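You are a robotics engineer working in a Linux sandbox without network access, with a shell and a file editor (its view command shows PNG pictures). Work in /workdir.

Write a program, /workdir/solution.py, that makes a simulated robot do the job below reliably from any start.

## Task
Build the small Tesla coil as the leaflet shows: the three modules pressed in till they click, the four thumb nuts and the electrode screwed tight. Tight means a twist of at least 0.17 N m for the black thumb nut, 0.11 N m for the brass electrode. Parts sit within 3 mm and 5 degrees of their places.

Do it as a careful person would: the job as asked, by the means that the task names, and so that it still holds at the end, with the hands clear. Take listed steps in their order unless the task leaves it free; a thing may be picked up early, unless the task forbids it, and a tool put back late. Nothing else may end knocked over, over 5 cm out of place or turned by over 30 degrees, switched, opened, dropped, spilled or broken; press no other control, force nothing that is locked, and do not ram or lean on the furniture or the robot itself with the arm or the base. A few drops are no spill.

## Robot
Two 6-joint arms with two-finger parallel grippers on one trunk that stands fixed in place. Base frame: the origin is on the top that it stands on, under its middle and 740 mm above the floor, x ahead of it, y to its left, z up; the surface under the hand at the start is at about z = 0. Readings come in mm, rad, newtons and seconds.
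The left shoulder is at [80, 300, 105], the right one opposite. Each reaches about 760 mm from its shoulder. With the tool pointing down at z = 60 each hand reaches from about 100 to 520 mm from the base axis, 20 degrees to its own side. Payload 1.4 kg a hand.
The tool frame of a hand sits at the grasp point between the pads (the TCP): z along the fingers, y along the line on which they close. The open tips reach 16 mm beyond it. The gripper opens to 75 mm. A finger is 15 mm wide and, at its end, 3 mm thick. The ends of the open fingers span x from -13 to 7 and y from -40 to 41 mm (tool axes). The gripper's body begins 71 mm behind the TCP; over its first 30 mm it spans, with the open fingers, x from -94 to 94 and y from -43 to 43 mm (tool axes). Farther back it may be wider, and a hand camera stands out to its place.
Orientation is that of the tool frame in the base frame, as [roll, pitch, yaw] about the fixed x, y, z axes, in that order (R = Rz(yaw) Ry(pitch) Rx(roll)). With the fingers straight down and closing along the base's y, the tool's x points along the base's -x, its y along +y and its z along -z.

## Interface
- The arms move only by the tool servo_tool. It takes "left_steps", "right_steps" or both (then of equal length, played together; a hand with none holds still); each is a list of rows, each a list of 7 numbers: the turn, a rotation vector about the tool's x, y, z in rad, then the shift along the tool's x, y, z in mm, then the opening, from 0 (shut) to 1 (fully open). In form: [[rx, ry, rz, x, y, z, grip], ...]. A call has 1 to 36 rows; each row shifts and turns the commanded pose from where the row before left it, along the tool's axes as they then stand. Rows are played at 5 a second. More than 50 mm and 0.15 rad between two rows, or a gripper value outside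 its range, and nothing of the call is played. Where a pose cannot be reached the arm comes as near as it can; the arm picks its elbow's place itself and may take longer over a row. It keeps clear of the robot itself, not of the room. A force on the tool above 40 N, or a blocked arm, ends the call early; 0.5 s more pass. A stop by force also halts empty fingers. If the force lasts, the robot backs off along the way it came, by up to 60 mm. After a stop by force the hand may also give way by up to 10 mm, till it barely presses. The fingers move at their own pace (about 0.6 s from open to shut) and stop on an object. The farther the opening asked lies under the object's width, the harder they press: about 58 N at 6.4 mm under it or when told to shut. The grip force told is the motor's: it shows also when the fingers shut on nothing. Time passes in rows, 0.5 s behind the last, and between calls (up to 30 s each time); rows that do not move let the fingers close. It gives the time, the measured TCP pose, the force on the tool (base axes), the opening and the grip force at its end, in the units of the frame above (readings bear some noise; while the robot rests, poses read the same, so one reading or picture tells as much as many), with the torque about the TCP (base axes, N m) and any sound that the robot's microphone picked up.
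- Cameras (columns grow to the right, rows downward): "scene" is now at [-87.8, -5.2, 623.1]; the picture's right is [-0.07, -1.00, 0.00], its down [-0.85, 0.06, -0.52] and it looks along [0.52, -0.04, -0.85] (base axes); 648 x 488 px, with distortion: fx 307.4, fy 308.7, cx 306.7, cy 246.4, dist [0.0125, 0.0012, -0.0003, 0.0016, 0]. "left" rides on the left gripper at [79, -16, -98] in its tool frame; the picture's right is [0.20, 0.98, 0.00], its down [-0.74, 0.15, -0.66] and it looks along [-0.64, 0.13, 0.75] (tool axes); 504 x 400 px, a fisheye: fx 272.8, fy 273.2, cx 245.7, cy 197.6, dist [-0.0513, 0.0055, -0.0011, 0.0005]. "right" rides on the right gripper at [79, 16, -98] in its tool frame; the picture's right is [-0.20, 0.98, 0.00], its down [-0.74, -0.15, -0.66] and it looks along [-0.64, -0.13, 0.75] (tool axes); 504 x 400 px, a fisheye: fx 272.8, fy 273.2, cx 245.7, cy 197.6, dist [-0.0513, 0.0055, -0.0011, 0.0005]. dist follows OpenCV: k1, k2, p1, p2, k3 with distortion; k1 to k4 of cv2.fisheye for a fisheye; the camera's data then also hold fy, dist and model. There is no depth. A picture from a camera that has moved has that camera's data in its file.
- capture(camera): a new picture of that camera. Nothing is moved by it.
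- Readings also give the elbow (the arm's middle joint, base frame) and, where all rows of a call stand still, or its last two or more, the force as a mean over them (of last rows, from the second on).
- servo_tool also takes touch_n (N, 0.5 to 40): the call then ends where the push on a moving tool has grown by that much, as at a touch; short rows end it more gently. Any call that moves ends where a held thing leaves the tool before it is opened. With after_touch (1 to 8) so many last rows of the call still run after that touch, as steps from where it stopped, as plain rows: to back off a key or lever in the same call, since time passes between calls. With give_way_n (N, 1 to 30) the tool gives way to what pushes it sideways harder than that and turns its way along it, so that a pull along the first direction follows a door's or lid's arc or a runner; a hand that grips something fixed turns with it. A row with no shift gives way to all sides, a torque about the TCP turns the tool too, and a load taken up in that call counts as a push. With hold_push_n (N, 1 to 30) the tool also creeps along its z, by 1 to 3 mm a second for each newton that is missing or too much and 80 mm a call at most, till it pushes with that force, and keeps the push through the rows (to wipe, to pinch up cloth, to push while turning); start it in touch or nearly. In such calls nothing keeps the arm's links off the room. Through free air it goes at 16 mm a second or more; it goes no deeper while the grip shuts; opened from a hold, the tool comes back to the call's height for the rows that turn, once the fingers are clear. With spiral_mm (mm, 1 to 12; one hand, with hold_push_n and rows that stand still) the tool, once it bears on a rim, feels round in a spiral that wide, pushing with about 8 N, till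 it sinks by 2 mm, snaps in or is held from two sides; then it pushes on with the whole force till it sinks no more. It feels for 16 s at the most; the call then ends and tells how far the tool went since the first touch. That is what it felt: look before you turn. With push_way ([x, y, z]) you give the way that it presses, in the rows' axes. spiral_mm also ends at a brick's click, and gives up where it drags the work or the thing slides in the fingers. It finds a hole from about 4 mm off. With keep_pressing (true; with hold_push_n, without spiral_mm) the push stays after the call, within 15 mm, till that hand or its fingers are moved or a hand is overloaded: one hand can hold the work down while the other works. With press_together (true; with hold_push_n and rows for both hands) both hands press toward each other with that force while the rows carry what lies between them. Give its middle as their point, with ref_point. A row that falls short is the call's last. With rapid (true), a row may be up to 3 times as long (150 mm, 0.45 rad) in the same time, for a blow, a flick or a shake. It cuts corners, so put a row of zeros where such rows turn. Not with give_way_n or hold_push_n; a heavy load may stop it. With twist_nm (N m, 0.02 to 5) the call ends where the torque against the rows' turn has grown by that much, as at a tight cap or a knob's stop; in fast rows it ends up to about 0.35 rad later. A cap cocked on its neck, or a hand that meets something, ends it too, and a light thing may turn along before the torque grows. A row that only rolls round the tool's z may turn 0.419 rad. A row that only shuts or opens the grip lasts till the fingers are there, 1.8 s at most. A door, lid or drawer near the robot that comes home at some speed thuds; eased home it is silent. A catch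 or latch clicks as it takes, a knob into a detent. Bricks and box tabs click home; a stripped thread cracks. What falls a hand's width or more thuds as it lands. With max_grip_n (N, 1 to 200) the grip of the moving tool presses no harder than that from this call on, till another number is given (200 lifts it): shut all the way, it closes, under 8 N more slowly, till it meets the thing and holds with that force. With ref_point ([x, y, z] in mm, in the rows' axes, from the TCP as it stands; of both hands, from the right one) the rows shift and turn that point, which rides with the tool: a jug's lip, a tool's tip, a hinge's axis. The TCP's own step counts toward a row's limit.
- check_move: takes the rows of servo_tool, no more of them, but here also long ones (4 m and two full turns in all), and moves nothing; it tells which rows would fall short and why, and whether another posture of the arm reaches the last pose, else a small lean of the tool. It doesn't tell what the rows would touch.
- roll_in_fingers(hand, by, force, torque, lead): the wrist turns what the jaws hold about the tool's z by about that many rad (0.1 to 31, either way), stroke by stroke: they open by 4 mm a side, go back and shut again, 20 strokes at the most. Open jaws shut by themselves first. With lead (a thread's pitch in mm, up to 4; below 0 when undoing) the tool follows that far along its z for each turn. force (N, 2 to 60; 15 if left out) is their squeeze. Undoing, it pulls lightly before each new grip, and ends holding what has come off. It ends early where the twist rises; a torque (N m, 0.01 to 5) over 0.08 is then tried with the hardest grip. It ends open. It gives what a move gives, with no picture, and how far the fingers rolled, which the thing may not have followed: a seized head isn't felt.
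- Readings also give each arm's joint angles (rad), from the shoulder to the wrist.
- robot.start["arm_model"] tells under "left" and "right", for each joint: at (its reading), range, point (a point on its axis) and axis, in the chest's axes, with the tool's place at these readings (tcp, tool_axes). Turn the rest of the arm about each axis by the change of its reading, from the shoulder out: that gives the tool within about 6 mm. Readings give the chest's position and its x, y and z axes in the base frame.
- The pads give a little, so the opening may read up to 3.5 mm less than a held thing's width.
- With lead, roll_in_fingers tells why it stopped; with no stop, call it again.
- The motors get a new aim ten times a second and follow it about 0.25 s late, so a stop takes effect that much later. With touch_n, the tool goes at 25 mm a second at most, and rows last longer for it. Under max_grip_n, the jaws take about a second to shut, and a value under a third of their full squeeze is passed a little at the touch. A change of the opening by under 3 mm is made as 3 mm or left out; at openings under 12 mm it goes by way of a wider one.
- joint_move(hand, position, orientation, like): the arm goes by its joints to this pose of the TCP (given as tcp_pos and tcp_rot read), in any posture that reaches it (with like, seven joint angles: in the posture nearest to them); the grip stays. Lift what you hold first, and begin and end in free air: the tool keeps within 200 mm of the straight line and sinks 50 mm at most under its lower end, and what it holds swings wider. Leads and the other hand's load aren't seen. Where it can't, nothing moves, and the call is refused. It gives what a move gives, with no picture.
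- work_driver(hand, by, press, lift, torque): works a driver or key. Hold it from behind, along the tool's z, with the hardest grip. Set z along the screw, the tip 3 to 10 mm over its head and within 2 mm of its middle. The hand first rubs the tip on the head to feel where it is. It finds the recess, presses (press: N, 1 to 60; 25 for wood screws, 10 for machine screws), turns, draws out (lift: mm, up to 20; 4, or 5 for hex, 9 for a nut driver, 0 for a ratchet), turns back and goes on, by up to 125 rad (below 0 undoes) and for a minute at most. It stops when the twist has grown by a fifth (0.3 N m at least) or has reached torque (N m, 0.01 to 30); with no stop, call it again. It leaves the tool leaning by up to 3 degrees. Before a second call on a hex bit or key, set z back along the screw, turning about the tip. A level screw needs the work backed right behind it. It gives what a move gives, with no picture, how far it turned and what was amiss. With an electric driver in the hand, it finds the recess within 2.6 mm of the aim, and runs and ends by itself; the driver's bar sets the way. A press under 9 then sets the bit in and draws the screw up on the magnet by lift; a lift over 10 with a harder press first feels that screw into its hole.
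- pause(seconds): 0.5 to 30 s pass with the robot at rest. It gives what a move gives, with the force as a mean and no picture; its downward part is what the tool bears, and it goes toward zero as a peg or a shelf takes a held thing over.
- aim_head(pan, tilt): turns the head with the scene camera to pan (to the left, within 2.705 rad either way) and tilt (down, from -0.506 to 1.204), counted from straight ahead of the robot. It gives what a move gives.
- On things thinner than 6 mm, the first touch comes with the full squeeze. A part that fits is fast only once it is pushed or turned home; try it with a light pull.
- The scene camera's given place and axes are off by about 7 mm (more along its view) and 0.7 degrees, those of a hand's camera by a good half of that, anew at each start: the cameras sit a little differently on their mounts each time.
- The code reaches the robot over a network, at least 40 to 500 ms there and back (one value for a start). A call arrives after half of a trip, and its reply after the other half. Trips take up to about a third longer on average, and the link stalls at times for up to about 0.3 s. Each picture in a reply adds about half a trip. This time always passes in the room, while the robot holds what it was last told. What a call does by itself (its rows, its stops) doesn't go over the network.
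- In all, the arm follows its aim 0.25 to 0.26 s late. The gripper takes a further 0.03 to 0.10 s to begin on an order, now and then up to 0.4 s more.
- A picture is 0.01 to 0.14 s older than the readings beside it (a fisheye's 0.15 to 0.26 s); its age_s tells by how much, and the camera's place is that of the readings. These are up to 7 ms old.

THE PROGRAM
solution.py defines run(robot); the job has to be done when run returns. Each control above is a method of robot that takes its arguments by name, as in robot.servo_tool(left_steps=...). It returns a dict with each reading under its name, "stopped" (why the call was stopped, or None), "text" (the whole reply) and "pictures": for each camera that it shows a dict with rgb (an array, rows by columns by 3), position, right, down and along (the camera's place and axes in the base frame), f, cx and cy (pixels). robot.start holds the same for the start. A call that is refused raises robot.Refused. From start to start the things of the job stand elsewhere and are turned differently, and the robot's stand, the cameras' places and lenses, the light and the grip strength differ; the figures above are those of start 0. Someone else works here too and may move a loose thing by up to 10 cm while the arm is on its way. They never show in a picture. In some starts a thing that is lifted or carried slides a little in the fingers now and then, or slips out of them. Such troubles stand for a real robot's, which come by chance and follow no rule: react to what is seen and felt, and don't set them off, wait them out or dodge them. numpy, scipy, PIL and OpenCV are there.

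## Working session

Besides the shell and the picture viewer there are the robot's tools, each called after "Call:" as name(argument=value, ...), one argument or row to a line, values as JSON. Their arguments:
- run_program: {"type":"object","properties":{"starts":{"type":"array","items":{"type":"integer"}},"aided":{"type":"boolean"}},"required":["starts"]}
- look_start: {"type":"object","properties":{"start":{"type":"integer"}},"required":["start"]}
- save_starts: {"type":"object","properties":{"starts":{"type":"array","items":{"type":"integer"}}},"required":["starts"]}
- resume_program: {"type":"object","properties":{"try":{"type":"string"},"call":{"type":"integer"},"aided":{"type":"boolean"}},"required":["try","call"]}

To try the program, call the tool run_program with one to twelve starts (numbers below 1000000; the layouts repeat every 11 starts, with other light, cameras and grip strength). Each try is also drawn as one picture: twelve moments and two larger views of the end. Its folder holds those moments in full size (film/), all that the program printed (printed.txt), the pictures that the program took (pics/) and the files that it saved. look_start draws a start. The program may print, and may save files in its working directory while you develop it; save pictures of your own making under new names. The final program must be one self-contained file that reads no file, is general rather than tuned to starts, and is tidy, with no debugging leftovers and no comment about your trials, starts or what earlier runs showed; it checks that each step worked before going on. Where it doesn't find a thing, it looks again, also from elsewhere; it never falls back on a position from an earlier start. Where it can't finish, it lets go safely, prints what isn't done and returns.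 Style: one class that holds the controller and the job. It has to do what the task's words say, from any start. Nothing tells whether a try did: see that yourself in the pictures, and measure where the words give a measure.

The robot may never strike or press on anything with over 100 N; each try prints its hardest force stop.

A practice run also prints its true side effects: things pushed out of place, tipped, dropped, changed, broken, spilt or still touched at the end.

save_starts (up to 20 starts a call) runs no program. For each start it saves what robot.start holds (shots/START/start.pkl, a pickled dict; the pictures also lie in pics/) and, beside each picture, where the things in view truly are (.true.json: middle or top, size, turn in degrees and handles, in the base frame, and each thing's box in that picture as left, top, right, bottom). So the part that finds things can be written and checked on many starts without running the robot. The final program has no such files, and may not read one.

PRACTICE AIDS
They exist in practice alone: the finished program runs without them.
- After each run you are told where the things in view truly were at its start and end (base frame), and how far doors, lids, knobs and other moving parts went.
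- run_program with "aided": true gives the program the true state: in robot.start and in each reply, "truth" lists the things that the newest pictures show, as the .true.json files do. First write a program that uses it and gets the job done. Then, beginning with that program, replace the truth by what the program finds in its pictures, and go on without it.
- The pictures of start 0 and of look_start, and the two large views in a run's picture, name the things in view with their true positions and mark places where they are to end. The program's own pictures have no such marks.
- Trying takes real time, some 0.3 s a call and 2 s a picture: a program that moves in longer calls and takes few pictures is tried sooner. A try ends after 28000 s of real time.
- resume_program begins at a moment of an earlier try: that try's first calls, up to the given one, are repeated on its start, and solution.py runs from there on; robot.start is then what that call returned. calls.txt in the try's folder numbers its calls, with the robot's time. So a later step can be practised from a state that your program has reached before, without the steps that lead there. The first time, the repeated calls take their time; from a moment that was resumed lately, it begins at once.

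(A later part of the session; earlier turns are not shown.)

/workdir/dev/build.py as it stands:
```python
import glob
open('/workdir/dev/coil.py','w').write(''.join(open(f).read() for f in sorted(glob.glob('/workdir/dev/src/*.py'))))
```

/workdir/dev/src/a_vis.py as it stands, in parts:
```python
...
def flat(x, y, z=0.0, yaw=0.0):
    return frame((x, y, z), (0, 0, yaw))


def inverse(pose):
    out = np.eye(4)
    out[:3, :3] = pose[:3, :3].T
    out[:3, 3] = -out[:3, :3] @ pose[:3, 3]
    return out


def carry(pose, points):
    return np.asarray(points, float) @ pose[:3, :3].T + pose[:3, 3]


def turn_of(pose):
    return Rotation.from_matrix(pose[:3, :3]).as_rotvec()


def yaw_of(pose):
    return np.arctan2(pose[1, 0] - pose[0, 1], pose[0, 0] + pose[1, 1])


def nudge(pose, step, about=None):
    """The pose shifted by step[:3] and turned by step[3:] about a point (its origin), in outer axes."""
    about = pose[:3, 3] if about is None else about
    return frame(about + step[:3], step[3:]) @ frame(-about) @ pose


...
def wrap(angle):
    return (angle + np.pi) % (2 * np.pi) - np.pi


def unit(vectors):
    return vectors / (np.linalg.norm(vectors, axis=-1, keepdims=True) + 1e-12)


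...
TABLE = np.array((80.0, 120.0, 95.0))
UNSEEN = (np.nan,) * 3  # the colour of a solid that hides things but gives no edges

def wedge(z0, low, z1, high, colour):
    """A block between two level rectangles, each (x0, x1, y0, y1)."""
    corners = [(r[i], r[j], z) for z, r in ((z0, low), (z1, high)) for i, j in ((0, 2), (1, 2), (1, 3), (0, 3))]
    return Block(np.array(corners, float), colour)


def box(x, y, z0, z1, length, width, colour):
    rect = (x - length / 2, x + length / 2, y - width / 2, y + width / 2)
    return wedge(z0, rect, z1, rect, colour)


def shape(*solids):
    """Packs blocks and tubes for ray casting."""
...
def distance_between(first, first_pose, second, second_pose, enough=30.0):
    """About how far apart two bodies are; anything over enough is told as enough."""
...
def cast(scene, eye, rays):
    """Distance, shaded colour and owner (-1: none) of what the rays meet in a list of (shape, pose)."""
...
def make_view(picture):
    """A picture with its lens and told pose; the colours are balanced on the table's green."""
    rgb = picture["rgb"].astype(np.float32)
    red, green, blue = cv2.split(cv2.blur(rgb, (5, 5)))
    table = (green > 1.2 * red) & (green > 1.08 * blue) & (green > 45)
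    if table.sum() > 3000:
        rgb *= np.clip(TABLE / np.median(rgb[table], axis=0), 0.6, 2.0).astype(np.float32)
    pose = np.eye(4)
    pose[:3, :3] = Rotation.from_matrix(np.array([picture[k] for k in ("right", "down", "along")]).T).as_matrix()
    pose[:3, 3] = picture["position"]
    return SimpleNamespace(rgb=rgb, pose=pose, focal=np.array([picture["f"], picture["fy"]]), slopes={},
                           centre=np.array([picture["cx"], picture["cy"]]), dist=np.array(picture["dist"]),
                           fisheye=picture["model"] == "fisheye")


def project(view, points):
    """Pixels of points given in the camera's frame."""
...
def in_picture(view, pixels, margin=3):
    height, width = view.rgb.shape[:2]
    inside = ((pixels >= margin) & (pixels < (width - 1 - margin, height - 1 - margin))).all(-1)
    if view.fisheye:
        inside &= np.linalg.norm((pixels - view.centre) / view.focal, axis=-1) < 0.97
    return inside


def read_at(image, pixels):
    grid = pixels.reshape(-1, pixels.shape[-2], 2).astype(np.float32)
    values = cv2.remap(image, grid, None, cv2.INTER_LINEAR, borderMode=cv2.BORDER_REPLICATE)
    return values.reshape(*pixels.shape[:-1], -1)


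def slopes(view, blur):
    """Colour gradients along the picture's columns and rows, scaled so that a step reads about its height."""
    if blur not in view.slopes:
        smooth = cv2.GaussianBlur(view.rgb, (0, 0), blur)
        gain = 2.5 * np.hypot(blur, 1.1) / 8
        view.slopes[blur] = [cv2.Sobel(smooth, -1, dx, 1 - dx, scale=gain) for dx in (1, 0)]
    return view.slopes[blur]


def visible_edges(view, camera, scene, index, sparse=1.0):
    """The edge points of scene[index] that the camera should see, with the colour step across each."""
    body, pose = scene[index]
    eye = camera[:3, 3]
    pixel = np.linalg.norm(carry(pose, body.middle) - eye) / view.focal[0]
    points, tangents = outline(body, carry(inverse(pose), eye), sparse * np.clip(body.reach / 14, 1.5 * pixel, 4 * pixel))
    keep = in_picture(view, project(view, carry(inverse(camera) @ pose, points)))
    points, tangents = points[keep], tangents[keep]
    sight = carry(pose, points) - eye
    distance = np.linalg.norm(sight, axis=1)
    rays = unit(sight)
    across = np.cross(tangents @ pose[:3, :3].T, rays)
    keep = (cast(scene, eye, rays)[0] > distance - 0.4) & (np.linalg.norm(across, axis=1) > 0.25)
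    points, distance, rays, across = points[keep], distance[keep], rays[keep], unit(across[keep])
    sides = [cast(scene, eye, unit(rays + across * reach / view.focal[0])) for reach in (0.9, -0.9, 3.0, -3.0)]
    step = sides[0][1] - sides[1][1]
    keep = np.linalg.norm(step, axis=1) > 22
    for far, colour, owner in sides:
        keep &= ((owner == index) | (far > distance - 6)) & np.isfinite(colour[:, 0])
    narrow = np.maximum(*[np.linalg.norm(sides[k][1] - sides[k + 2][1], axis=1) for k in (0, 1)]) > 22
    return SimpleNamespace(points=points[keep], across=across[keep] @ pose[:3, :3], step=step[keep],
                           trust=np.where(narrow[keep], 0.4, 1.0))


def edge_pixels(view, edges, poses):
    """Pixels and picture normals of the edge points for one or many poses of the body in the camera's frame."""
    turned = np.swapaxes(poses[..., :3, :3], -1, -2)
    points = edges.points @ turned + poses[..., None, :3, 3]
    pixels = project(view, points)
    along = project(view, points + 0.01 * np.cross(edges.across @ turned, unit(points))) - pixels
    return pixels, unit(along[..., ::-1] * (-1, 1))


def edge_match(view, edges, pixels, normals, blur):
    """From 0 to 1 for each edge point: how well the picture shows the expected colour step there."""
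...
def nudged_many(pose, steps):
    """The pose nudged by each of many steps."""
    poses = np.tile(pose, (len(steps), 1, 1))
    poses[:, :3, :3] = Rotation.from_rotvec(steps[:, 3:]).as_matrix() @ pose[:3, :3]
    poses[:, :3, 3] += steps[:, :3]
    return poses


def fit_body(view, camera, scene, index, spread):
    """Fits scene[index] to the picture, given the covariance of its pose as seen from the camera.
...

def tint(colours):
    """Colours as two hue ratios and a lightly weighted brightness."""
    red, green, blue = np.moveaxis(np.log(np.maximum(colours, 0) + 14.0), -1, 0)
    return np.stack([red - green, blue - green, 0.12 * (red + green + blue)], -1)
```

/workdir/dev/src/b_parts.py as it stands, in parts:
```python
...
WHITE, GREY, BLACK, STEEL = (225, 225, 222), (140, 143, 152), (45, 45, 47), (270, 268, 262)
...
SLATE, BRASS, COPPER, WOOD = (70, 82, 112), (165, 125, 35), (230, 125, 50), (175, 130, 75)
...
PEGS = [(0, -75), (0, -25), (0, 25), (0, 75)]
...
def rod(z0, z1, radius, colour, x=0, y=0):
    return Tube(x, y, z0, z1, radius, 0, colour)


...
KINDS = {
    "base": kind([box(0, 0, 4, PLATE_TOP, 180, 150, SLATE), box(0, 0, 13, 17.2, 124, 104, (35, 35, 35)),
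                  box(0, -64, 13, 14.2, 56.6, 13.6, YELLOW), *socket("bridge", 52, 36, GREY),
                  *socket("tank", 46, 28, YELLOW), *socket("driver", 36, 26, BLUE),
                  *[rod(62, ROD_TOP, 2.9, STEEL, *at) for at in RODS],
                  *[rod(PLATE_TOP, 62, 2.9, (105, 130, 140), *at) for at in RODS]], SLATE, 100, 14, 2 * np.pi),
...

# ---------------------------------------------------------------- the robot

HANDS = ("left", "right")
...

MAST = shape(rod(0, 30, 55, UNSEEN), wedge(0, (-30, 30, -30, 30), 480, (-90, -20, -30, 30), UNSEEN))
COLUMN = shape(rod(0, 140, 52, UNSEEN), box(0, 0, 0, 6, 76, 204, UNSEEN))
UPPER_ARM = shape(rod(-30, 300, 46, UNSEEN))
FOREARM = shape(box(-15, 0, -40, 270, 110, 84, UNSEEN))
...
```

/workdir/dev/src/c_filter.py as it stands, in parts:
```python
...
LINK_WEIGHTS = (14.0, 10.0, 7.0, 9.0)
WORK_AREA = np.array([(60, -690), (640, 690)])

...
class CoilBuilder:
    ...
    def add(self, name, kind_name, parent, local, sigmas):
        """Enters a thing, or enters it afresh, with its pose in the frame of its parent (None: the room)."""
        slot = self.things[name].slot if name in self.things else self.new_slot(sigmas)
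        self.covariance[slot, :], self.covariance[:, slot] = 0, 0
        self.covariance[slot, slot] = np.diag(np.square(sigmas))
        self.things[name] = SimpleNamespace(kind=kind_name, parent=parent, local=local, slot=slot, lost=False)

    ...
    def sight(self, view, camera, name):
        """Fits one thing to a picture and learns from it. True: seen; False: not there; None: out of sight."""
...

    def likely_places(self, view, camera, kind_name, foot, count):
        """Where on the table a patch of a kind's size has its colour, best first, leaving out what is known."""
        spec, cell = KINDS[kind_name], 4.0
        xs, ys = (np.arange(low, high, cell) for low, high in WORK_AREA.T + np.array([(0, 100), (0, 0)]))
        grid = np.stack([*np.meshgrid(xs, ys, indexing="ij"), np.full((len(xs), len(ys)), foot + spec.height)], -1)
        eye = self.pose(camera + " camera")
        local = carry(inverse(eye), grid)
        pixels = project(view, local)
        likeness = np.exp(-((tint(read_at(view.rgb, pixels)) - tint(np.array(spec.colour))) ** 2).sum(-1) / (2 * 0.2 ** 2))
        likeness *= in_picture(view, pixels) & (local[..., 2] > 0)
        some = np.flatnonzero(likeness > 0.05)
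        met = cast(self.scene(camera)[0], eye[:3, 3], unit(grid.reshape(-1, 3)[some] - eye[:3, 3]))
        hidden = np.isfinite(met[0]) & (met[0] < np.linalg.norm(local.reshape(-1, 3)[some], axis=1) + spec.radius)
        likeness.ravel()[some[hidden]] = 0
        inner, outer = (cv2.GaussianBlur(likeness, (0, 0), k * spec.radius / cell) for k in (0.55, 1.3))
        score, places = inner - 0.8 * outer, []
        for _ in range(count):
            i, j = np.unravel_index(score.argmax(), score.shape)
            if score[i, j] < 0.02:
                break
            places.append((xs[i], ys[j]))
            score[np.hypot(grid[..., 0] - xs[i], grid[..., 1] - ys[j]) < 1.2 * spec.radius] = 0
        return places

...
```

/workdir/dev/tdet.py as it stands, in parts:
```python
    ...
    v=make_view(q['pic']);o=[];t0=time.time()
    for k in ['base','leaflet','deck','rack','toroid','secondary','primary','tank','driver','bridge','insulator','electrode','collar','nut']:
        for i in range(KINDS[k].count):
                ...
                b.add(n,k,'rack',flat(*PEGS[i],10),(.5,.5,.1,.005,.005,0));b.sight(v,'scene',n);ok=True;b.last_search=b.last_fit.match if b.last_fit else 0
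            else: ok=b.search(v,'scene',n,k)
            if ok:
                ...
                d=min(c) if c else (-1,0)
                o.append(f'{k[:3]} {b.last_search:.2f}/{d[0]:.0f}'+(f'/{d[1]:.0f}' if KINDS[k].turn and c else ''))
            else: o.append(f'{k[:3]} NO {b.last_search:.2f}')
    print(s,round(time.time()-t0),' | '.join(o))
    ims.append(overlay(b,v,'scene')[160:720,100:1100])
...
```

View /workdir/v/a.png

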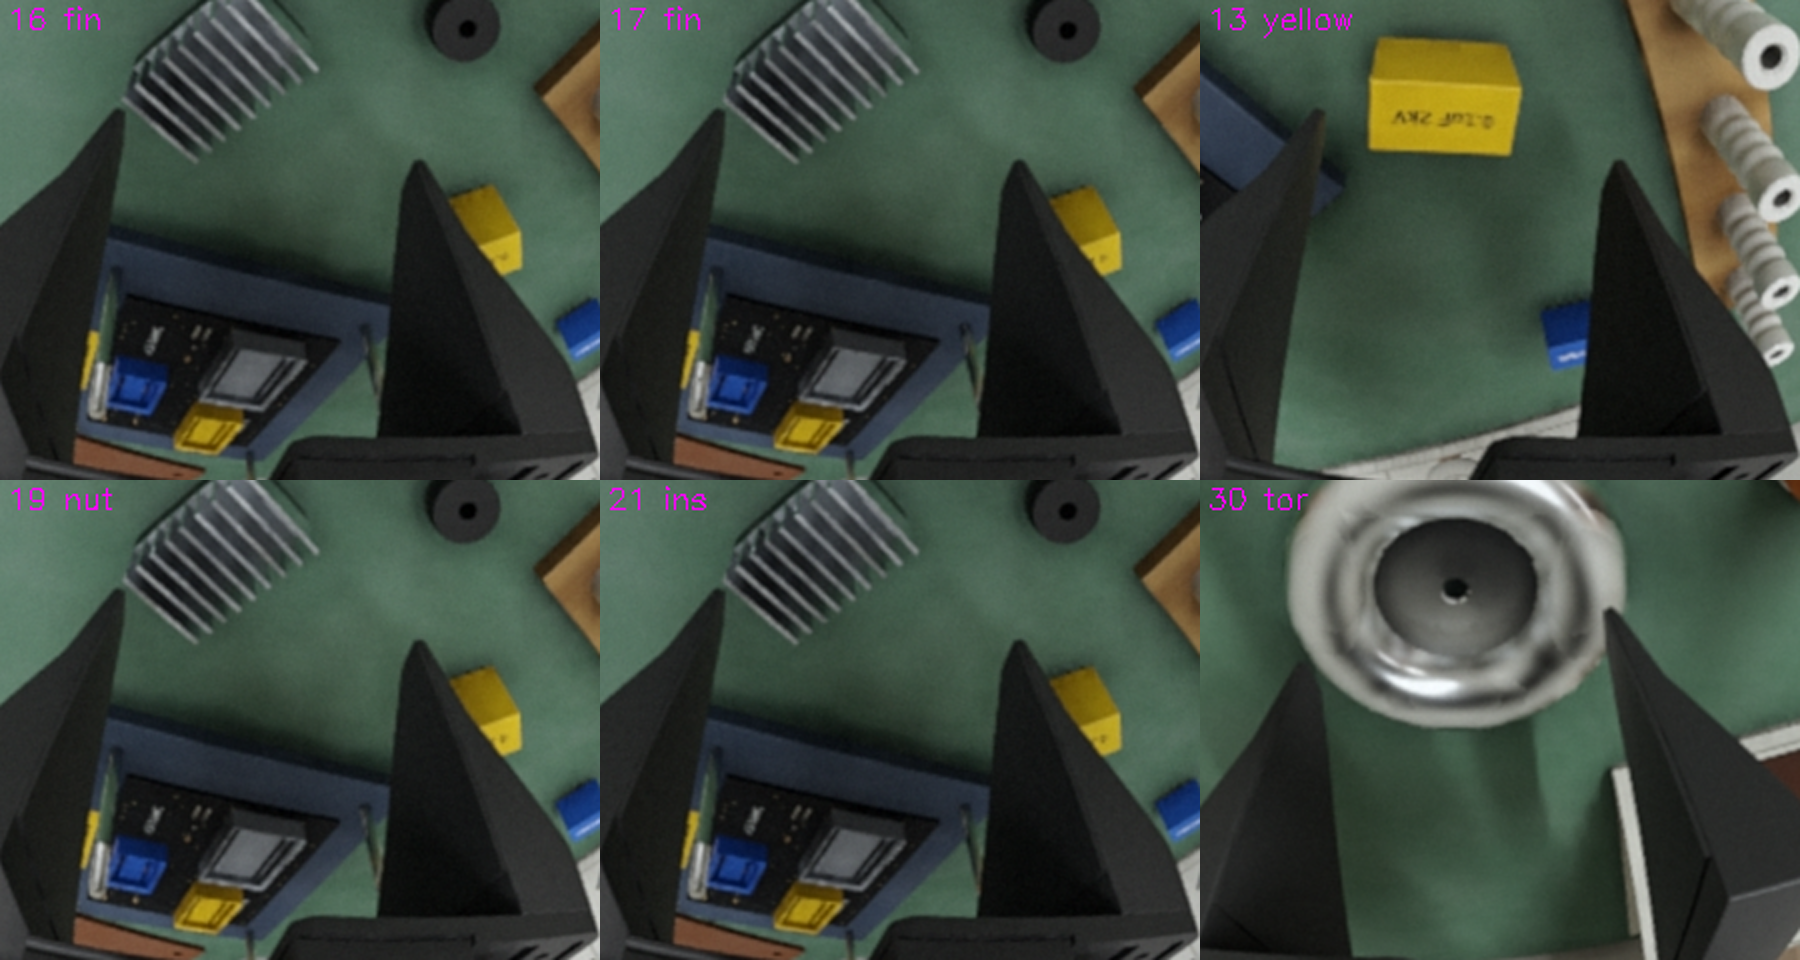

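```bash
cd /workdir; python3 - <<'E'
import re
p='dev/src/a_vis.py';s=open(p).read()
s=s.replace('''def tint(colours):''','''def greenness(colours):
    """From 0 to 1: how much colours look like the table's, in light or shade."""
    return np.exp(-((tint(colours) - tint(TABLE))[..., :2] ** 2).sum(-1) ** 2 / 0.2 ** 4)


def tint(colours):''')
open(p,'w').write(s)
p='dev/src/b_parts.py';s=open(p).read()
s=s.replace('''MAST = shape(rod(0, 30, 55, UNSEEN), wedge(0, (-30, 30, -30, 30), 480, (-90, -20, -30, 30), UNSEEN))''',
'''MAST = shape(rod(0, 12, 57, UNSEEN), box(0, 0, 0, 50, 76, 76, UNSEEN),
             wedge(50, (-30, 32, -28, 28), 420, (-140, -92, -22, 22), UNSEEN))''')
s=s.replace("UPPER_ARM = shape(rod(-30, 300, 46, UNSEEN))","UPPER_ARM = shape(rod(-25, 300, 40, UNSEEN))")
s=s.replace("COLUMN = shape(rod(0, 140, 52, UNSEEN)","COLUMN = shape(rod(0, 130, 46, UNSEEN)")
open(p,'w').write(s)
p='dev/src/c_filter.py';s=open(p).read()
s=s.replace("WORK_AREA = np.array([(60, -690), (640, 690)])","WORK_AREA = np.array([(-40, -700), (660, 700)])")
a=s.index("    def likely_places");
s=s[:a]+'''    def likely_places(self, view, camera, spec, foot, count):
        """Where a patch of a kind's size has its colour and stands apart, best first, leaving out what is known."""
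        cell = 4.0
        xs, ys = (np.arange(low, high, cell) for low, high in WORK_AREA.T)
        grid = np.stack([*np.meshgrid(xs, ys, indexing="ij"), np.full((len(xs), len(ys)), foot + spec.height)], -1)
        eye = self.pose(camera + " camera")
        local = carry(inverse(eye), grid)
        pixels = project(view, local)
        colours = read_at(view.rgb, pixels)
        clutter = (1 - greenness(colours)) * (in_picture(view, pixels) & (local[..., 2] > 0))
        some = np.flatnonzero(clutter > 0.05)
        met = cast(self.scene(camera)[0], eye[:3, 3], unit(grid.reshape(-1, 3)[some] - eye[:3, 3]))[0]
        clutter.ravel()[some[met < np.linalg.norm(local.reshape(-1, 3)[some], axis=1) + 1.5 * spec.height]] = 0
        likeness = clutter * np.exp(-((tint(colours) - tint(np.array(spec.colour))) ** 2).sum(-1) / (2 * 0.2 ** 2))
        inner, outer, around = (cv2.GaussianBlur(image, (0, 0), k * spec.radius / cell)
                                for image, k in ((likeness, 0.55), (likeness, 1.3), (clutter, 2.0)))
        score, places = (inner - 0.8 * outer) * (1 - around) ** 2, []
        while len(places) < count and score.max() > 0.01:
            i, j = np.unravel_index(score.argmax(), score.shape)
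            places.append((xs[i], ys[j]))
            score[np.hypot(grid[..., 0] - xs[i], grid[..., 1] - ys[j]) < 1.2 * spec.radius] = 0
        return places

    def search(self, view, camera, name, kind_name):
        """Looks all over a picture for a thing that stands on the table and enters it. Tells whether it is there."""
        spec, eye = KINDS[kind_name], self.pose(camera + " camera")
        body = FULL_RACK if kind_name == "rack" else spec.body
        scene, names = self.scene(camera)
        sigmas = np.array([3 + spec.radius / 6, 3 + spec.radius / 6, 0, 0, 0, 0.15 if spec.turn else 0])
        facing = yaw_of(self.pose("base")) if "base" in names else -np.pi / 2
        yaws = facing + (np.arange(-spec.turn / 2 + 0.17, spec.turn / 2, 0.35) if spec.turn else np.zeros(1))
        trials = []
        for x, y in self.likely_places(view, camera, spec, 0, 3 if spec.radius > 40 else 6):
            rough = []
            for yaw in yaws:
                pose = flat(x, y, 0, yaw)
                edges = visible_edges(view, eye, scene + [(body, pose)], len(scene), 2.5)
                if len(edges.points) > 5:
                    poses = nudged_many(pose, np.random.default_rng(0).normal(size=(200, 6)) * sigmas)
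                    match = edge_match(view, edges, *edge_pixels(view, edges, inverse(eye) @ poses), 2.0).mean(1)
                    rough.append((match.max(), poses[match.argmax()]))
            trials += sorted(rough, key=lambda trial: -trial[0])[:3]
        best = (0.0, None)
        for _, pose in sorted(trials, key=lambda trial: -trial[0])[:7]:
            fit = fit_body(view, eye, scene + [(body, pose)], len(scene), np.diag((0.6 * sigmas) ** 2))
            if fit and fit.count > 10:
                pose = nudge(pose, fit.step)
                score = fit.match * standing_out(view, eye, scene, body, pose)
                if score > best[0] and all(distance_between(body, pose, *other) > -3 for other in scene[2:len(names)]):
                    best = (score, pose)
        self.last_search = best[0]
        if best[0] < 0.2:
            return False
        yaw = facing + (wrap((yaw_of(best[1]) - facing) * 2 * np.pi / spec.turn) * spec.turn / (2 * np.pi) if spec.turn else 0)
        self.add(name, kind_name, None, flat(*best[1][:2, 3], 0, yaw), (10, 10, 0.1, 0.001, 0.001, 0.1 if spec.turn else 0))
        self.sight(view, camera, name)
        return True

    def search_leaflet(self, view):
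        """Finds the leaflet by its foot and lower sides, where paper borders on the table's green."""
        along, up = np.linspace(-195, 195, 14), np.linspace(10, 110, 7)
        inner, outer = (np.vstack([np.c_[along, np.full((14, 2), foot)]] + [np.c_[0 * up + x, 0.36 * up - 96, up] for x in (-side, side)])
                        for foot, side in (((-93, 8), 202), ((-106, 0), 218)))
        green = greenness(cv2.blur(view.rgb, (3, 3))).astype(np.float32)
        best, to_camera = flat(580, 0, 0, -np.pi / 2), inverse(self.pose("scene camera"))
        for scale, count in ((1, 9000), (0.25, 2000), (0.06, 1000)):
            poses = nudged_many(best, np.random.default_rng(0).normal(size=(count, 6)) * scale * (70, 140, 0, 0, 0, 0.25))
            inside, outside = (read_at(green, project(view, carry_many(to_camera @ poses, points)))[..., 0] for points in (inner, outer))
            score = (outside * (1 - inside)).mean(1)
            best = poses[score.argmax()]
        self.last_search = score.max()
        if score.max() > 0.5:
            self.add("leaflet", "leaflet", None, best, (6, 6, 0.1, 0.001, 0.001, 0.03))
        return score.max() > 0.5
'''
open(p,'w').write(s)
p='dev/src/a_vis.py';s=open(p).read()
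s=s.replace('''def turn_of(pose):''','''def carry_many(poses, points):
    return points @ np.swapaxes(poses[..., :3, :3], -1, -2) + poses[..., None, :3, 3]


def turn_of(pose):''')
s=s.replace('''    turned = np.swapaxes(poses[..., :3, :3], -1, -2)
    points = edges.points @ turned + poses[..., None, :3, 3]
    pixels = project(view, points)
    along = project(view, points + 0.01 * np.cross(edges.across @ turned, unit(points))) - pixels
''','''    points = carry_many(poses, edges.points)
    pixels = project(view, points)
    across = edges.across @ np.swapaxes(poses[..., :3, :3], -1, -2)
    along = project(view, points + 0.01 * np.cross(across, unit(points))) - pixels
''')
s=s.replace('''def greenness(colours):''','''def standing_out(view, camera, scene, body, pose):
    """From 0 to 1: how much of a body's area in the picture is not table, times how much of the area round it is."""
    eye = camera[:3, 3]
    points = carry(pose, np.random.default_rng(0).uniform(body.low - 9, body.high + 9, (900, 3)))
    pixels = project(view, carry(inverse(camera), points))
    owner = cast(scene + [(body, pose)], eye, unit(points - eye))[2]
    green, seen = greenness(read_at(view.rgb, pixels)), in_picture(view, pixels)
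    inside, around = green[seen & (owner == len(scene))], green[seen & (owner == -1)]
    return (1 - inside).sum() / (len(inside) + 10) * min(1.0, (around.sum() + 10) / (len(around) + 10) / 0.7)


def greenness(colours):''')
s=s.replace('''        smooth = cv2.GaussianBlur(view.rgb, (0, 0), blur)''','''        smooth = cv2.GaussianBlur(view.rgb @ view.metric, (0, 0), blur)''')
s=s.replace("    step = sides[0][1] - sides[1][1]\n","    step = (sides[0][1] - sides[1][1]) @ view.metric\n")
s=s.replace('''                           fisheye=picture["model"] == "fisheye")''','''                           fisheye=picture["model"] == "fisheye", metric=(np.eye(3) - DIM / 3).astype(np.float32) * (1 + DIM))''')
s=s.replace("UNSEEN = (np.nan","import os\nDIM = float(os.environ.get('DIM', 0))\nUNSEEN = (np.nan")
open(p,'w').write(s)
p='dev/src/b_parts.py';s=open(p).read()
s=s.replace('''
# ---------------------------------------------------------------- the robot''','''FULL_RACK = shape(box(0, 0, 0, 10, 44, 200, WOOD), *[rod(10, 58, 9, WHITE, *at) for at in PEGS])

# ---------------------------------------------------------------- the robot''')
open(p,'w').write(s)
p='dev/tdet.py';s=open(p).read()
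s=s.replace("            else: ok=b.search","            elif k=='leaflet': ok=b.search_leaflet(v)\n            else: ok=b.search").replace("['base','leaflet',","['leaflet','base',").replace("q=L[1]","q=L[int(sys.argv[2])]").replace("o.append(f'{k[:3]} {b.last_search:.2f}/","o.append(f'{k[:3]} {100*b.last_search:.0f}/").replace("NO {b.last_search:.2f}","NO {100*b.last_search:.0f}").replace("' | '.join(o)","' '.join(x for x in o if x[:3]!='ins')")
open(p,'w').write(s)
E
python3 dev/build.py; export OMP_NUM_THREADS=1; (DIM=0 python3 dev/tdet.py "range(12)" 1 > /tmp/d0 2>&1 & DIM=0.6 python3 dev/tdet.py "range(12)" 1 > /tmp/d1 2>&1; wait); cat /tmp/d0; echo; cat /tmp/d1
```

```text
0 8 lea 86/-1 bas 53/14/-0 dec 59/14/0 rac 53/-1 tor 48/15 sec 60/13 pri 53/14 tan 32/14/-5 dri 62/15/-1 bri 29/13/-0 ele 45/-1 col 54/13 nut 47/108 nut 43/15 nut 41/16 nut 38/784
1 7 lea 91/-1 bas 52/4/1 dec 44/3/0 rac 53/-1 tor 46/1 sec 60/1 pri NO 0 tan 42/4/9 dri 58/4/2 bri 40/2/4 ele 34/-1 col 42/3 nut 40/5 nut 31/4 nut 30/5 nut 29/5
2 8 lea 98/-1 bas 57/3/0 dec 53/4/0 rac 53/-1 tor 50/6 sec 60/6 pri 60/5 tan 40/2/0 dri 50/3/0 bri 26/6/4 ele 40/-1 col 50/5 nut 44/92 nut 39/3 nut 39/2 nut 34/3
3 9 lea 96/-1 bas 53/7/0 dec 58/7/0 rac 52/-1 tor 43/4 sec 60/7 pri NO 0 tan 40/8/-1 dri 72/8/-1 bri 39/6/1 ele 36/-1 col 53/6 nut 50/8 nut 52/260 nut 48/8 nut 48/9
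4 8 lea 89/-1 bas 52/5/-0 dec 48/6/0 rac 52/-1 tor 45/5 sec 37/4 pri NO 0 tan 43/4/-2 dri 61/6/-1 bri 39/4/-3 ele 35/-1 col 37/7 nut 48/183 nut 37/4 nut 28/4 nut 24/4
5 8 lea 96/-1 bas 51/7/0 dec 60/7/-0 rac 31/-1 tor 40/8 sec 55/7 pri 62/7 tan 42/7/-0 dri 49/8/1 bri 33/9/-0 ele 44/-1 col 54/8 nut 42/9 nut 42/815 nut 42/67 nut 42/9
6 8 lea 82/-1 bas 53/3/-0 dec 49/4/-0 rac 54/-1 tor 47/1 sec 55/2 pri NO 0 tan 44/3/-12 dri 39/2/9 bri 36/1/1 ele 41/-1 col 43/5 nut 47/2 nut 41/92 nut 39/1 nut 31/1
7 8 lea 68/-1 bas 39/8/0 dec 65/5/1 rac 55/-1 tor 55/6 sec 50/7 pri 62/7 tan 48/8/-8 dri 46/9/5 bri 34/9/-1 ele 41/-1 col 56/5 nut 35/74 nut 31/901 nut 21/8 nut NO 19
8 9 lea 91/-1 bas 54/4/-0 dec 66/3/0 rac 31/-1 tor 47/9 sec 48/12 pri 56/13 tan 43/11/1 dri 60/12/1 bri 39/5/3 ele 38/-1 col 50/10 nut 53/13 nut 48/13 nut 46/14 nut 45/14
9 8 lea 87/-1 bas 52/5/1 dec 54/5/1 rac 29/-1 tor 51/3 sec 36/4 pri 60/3 tan 34/2/6 dri 48/5/-4 bri 32/6/0 ele 40/-1 col 64/5 nut 32/160 nut 30/5 nut 25/4 nut 24/5
10 8 lea 98/-1 bas 54/8/0 dec 55/7/0 rac 53/-1 tor 44/9 sec 61/8 pri 58/6 tan 42/7/3 dri 59/7/-0 bri 42/9/4 ele 38/-1 col 56/7 nut 51/87 nut 38/10 nut 38/10 nut 37/795
11 9 lea 87/-1 bas 53/2/-0 dec 61/2/1 rac 52/-1 tor 48/4 sec 55/5 pri 50/3 tan 37/2/-0 dri 59/2/2 bri 30/4/-3 ele 39/-1 col 56/3 nut 43/102 nut 35/1 nut 39/765 nut 40/780

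0 8 lea 86/-1 bas 50/14/-0 dec 67/14/0 rac 55/-1 tor 41/15 sec 65/13 pri 42/14 tan 45/15/-2 dri 67/15/2 bri NO 17 ele 45/-1 col 56/13 nut 41/108 nut 37/15 nut 36/16 nut 32/784
1 7 lea 91/-1 bas 48/5/1 dec 58/3/1 rac 58/-1 tor 39/1 sec 62/2 pri NO 0 tan 54/5/5 dri 64/5/1 bri 28/2/2 ele 35/-1 col 37/3 nut 35/6 nut 27/5 nut 25/6 nut 25/6
2 7 lea 98/-1 bas 52/3/0 dec 66/4/0 rac 58/-1 tor 41/5 sec 65/5 pri 50/5 tan 50/2/-0 dri 64/3/3 bri 21/7/-2 ele 42/-1 col 47/5 nut 37/92 nut 36/2 nut 33/4 nut 28/3
3 8 lea 96/-1 bas 50/8/0 dec 62/8/0 rac 57/-1 tor 35/5 sec 65/8 pri NO 0 tan 56/9/-1 dri 74/9/-1 bri 29/4/0 ele 42/-1 col 46/7 nut 44/8 nut 42/9 nut 42/9 nut 39/9
4 8 lea 89/-1 bas 50/6/-0 dec 58/7/0 rac 58/-1 tor 36/5 sec 54/6 pri NO 0 tan 54/5/-2 dri 67/7/1 bri 29/3/-3 ele 36/-1 col 32/9 nut 44/183 nut 32/4 nut 23/4 nut 21/4
5 8 lea 96/-1 bas 49/7/0 dec 70/6/-0 rac 59/-1 tor 34/6 sec 63/6 pri 53/6 tan 56/7/-1 dri 62/8/-0 bri 26/10/-3 ele 41/-1 col 48/6 nut 36/9 nut 36/67 nut 36/9 nut 34/9
6 8 lea 82/-1 bas 51/4/0 dec 59/5/-1 rac 59/-1 tor 39/1 sec 64/2 pri NO 0 tan 53/3/-0 dri 53/2/9 bri 21/480/68 ele 41/-1 col 38/6 nut 42/2 nut 36/92 nut 33/1 nut 27/1
7 8 lea 68/-1 bas 37/8/0 dec 75/6/1 rac 60/-1 tor 46/6 sec 56/8 pri 52/7 tan 59/8/-10 dri 54/9/3 bri 24/6/-4 ele 44/-1 col 51/5 nut 30/74 nut NO 19 nut NO 19 nut NO 19
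8 8 lea 91/-1 bas 51/5/-0 dec 65/4/0 rac 59/-1 tor 39/2 sec 63/5 pri 47/6 tan 59/3/0 dri 69/3/1 bri 21/4/-0 ele NO 18 col 49/4 nut 49/3 nut 44/3 nut 41/3 nut 40/4
9 7 lea 87/-1 bas 49/5/1 dec 66/5/1 rac 31/-1 tor 43/3 sec 53/4 pri 50/4 tan 41/4/-5 dri 60/5/0 bri NO 17 ele 43/-1 col 62/6 nut 26/160 nut 26/6 nut NO 20 nut NO 20
10 8 lea 98/-1 bas 50/8/0 dec 65/6/0 rac 56/-1 tor 38/8 sec 66/7 pri 50/5 tan 57/7/2 dri 64/7/-1 bri 27/9/8 ele 39/-1 col 56/6 nut 47/87 nut 32/10 nut 32/10 nut 26/10
11 9 lea 87/-1 bas 50/2/-0 dec 68/2/0 rac 56/-1 tor 41/3 sec 57/4 pri 42/3 tan 53/2/-1 dri 64/2/3 bri NO 18 ele 41/-1 col 56/3 nut 38/102 nut 33/780 nut 31/1 nut 29/2
```

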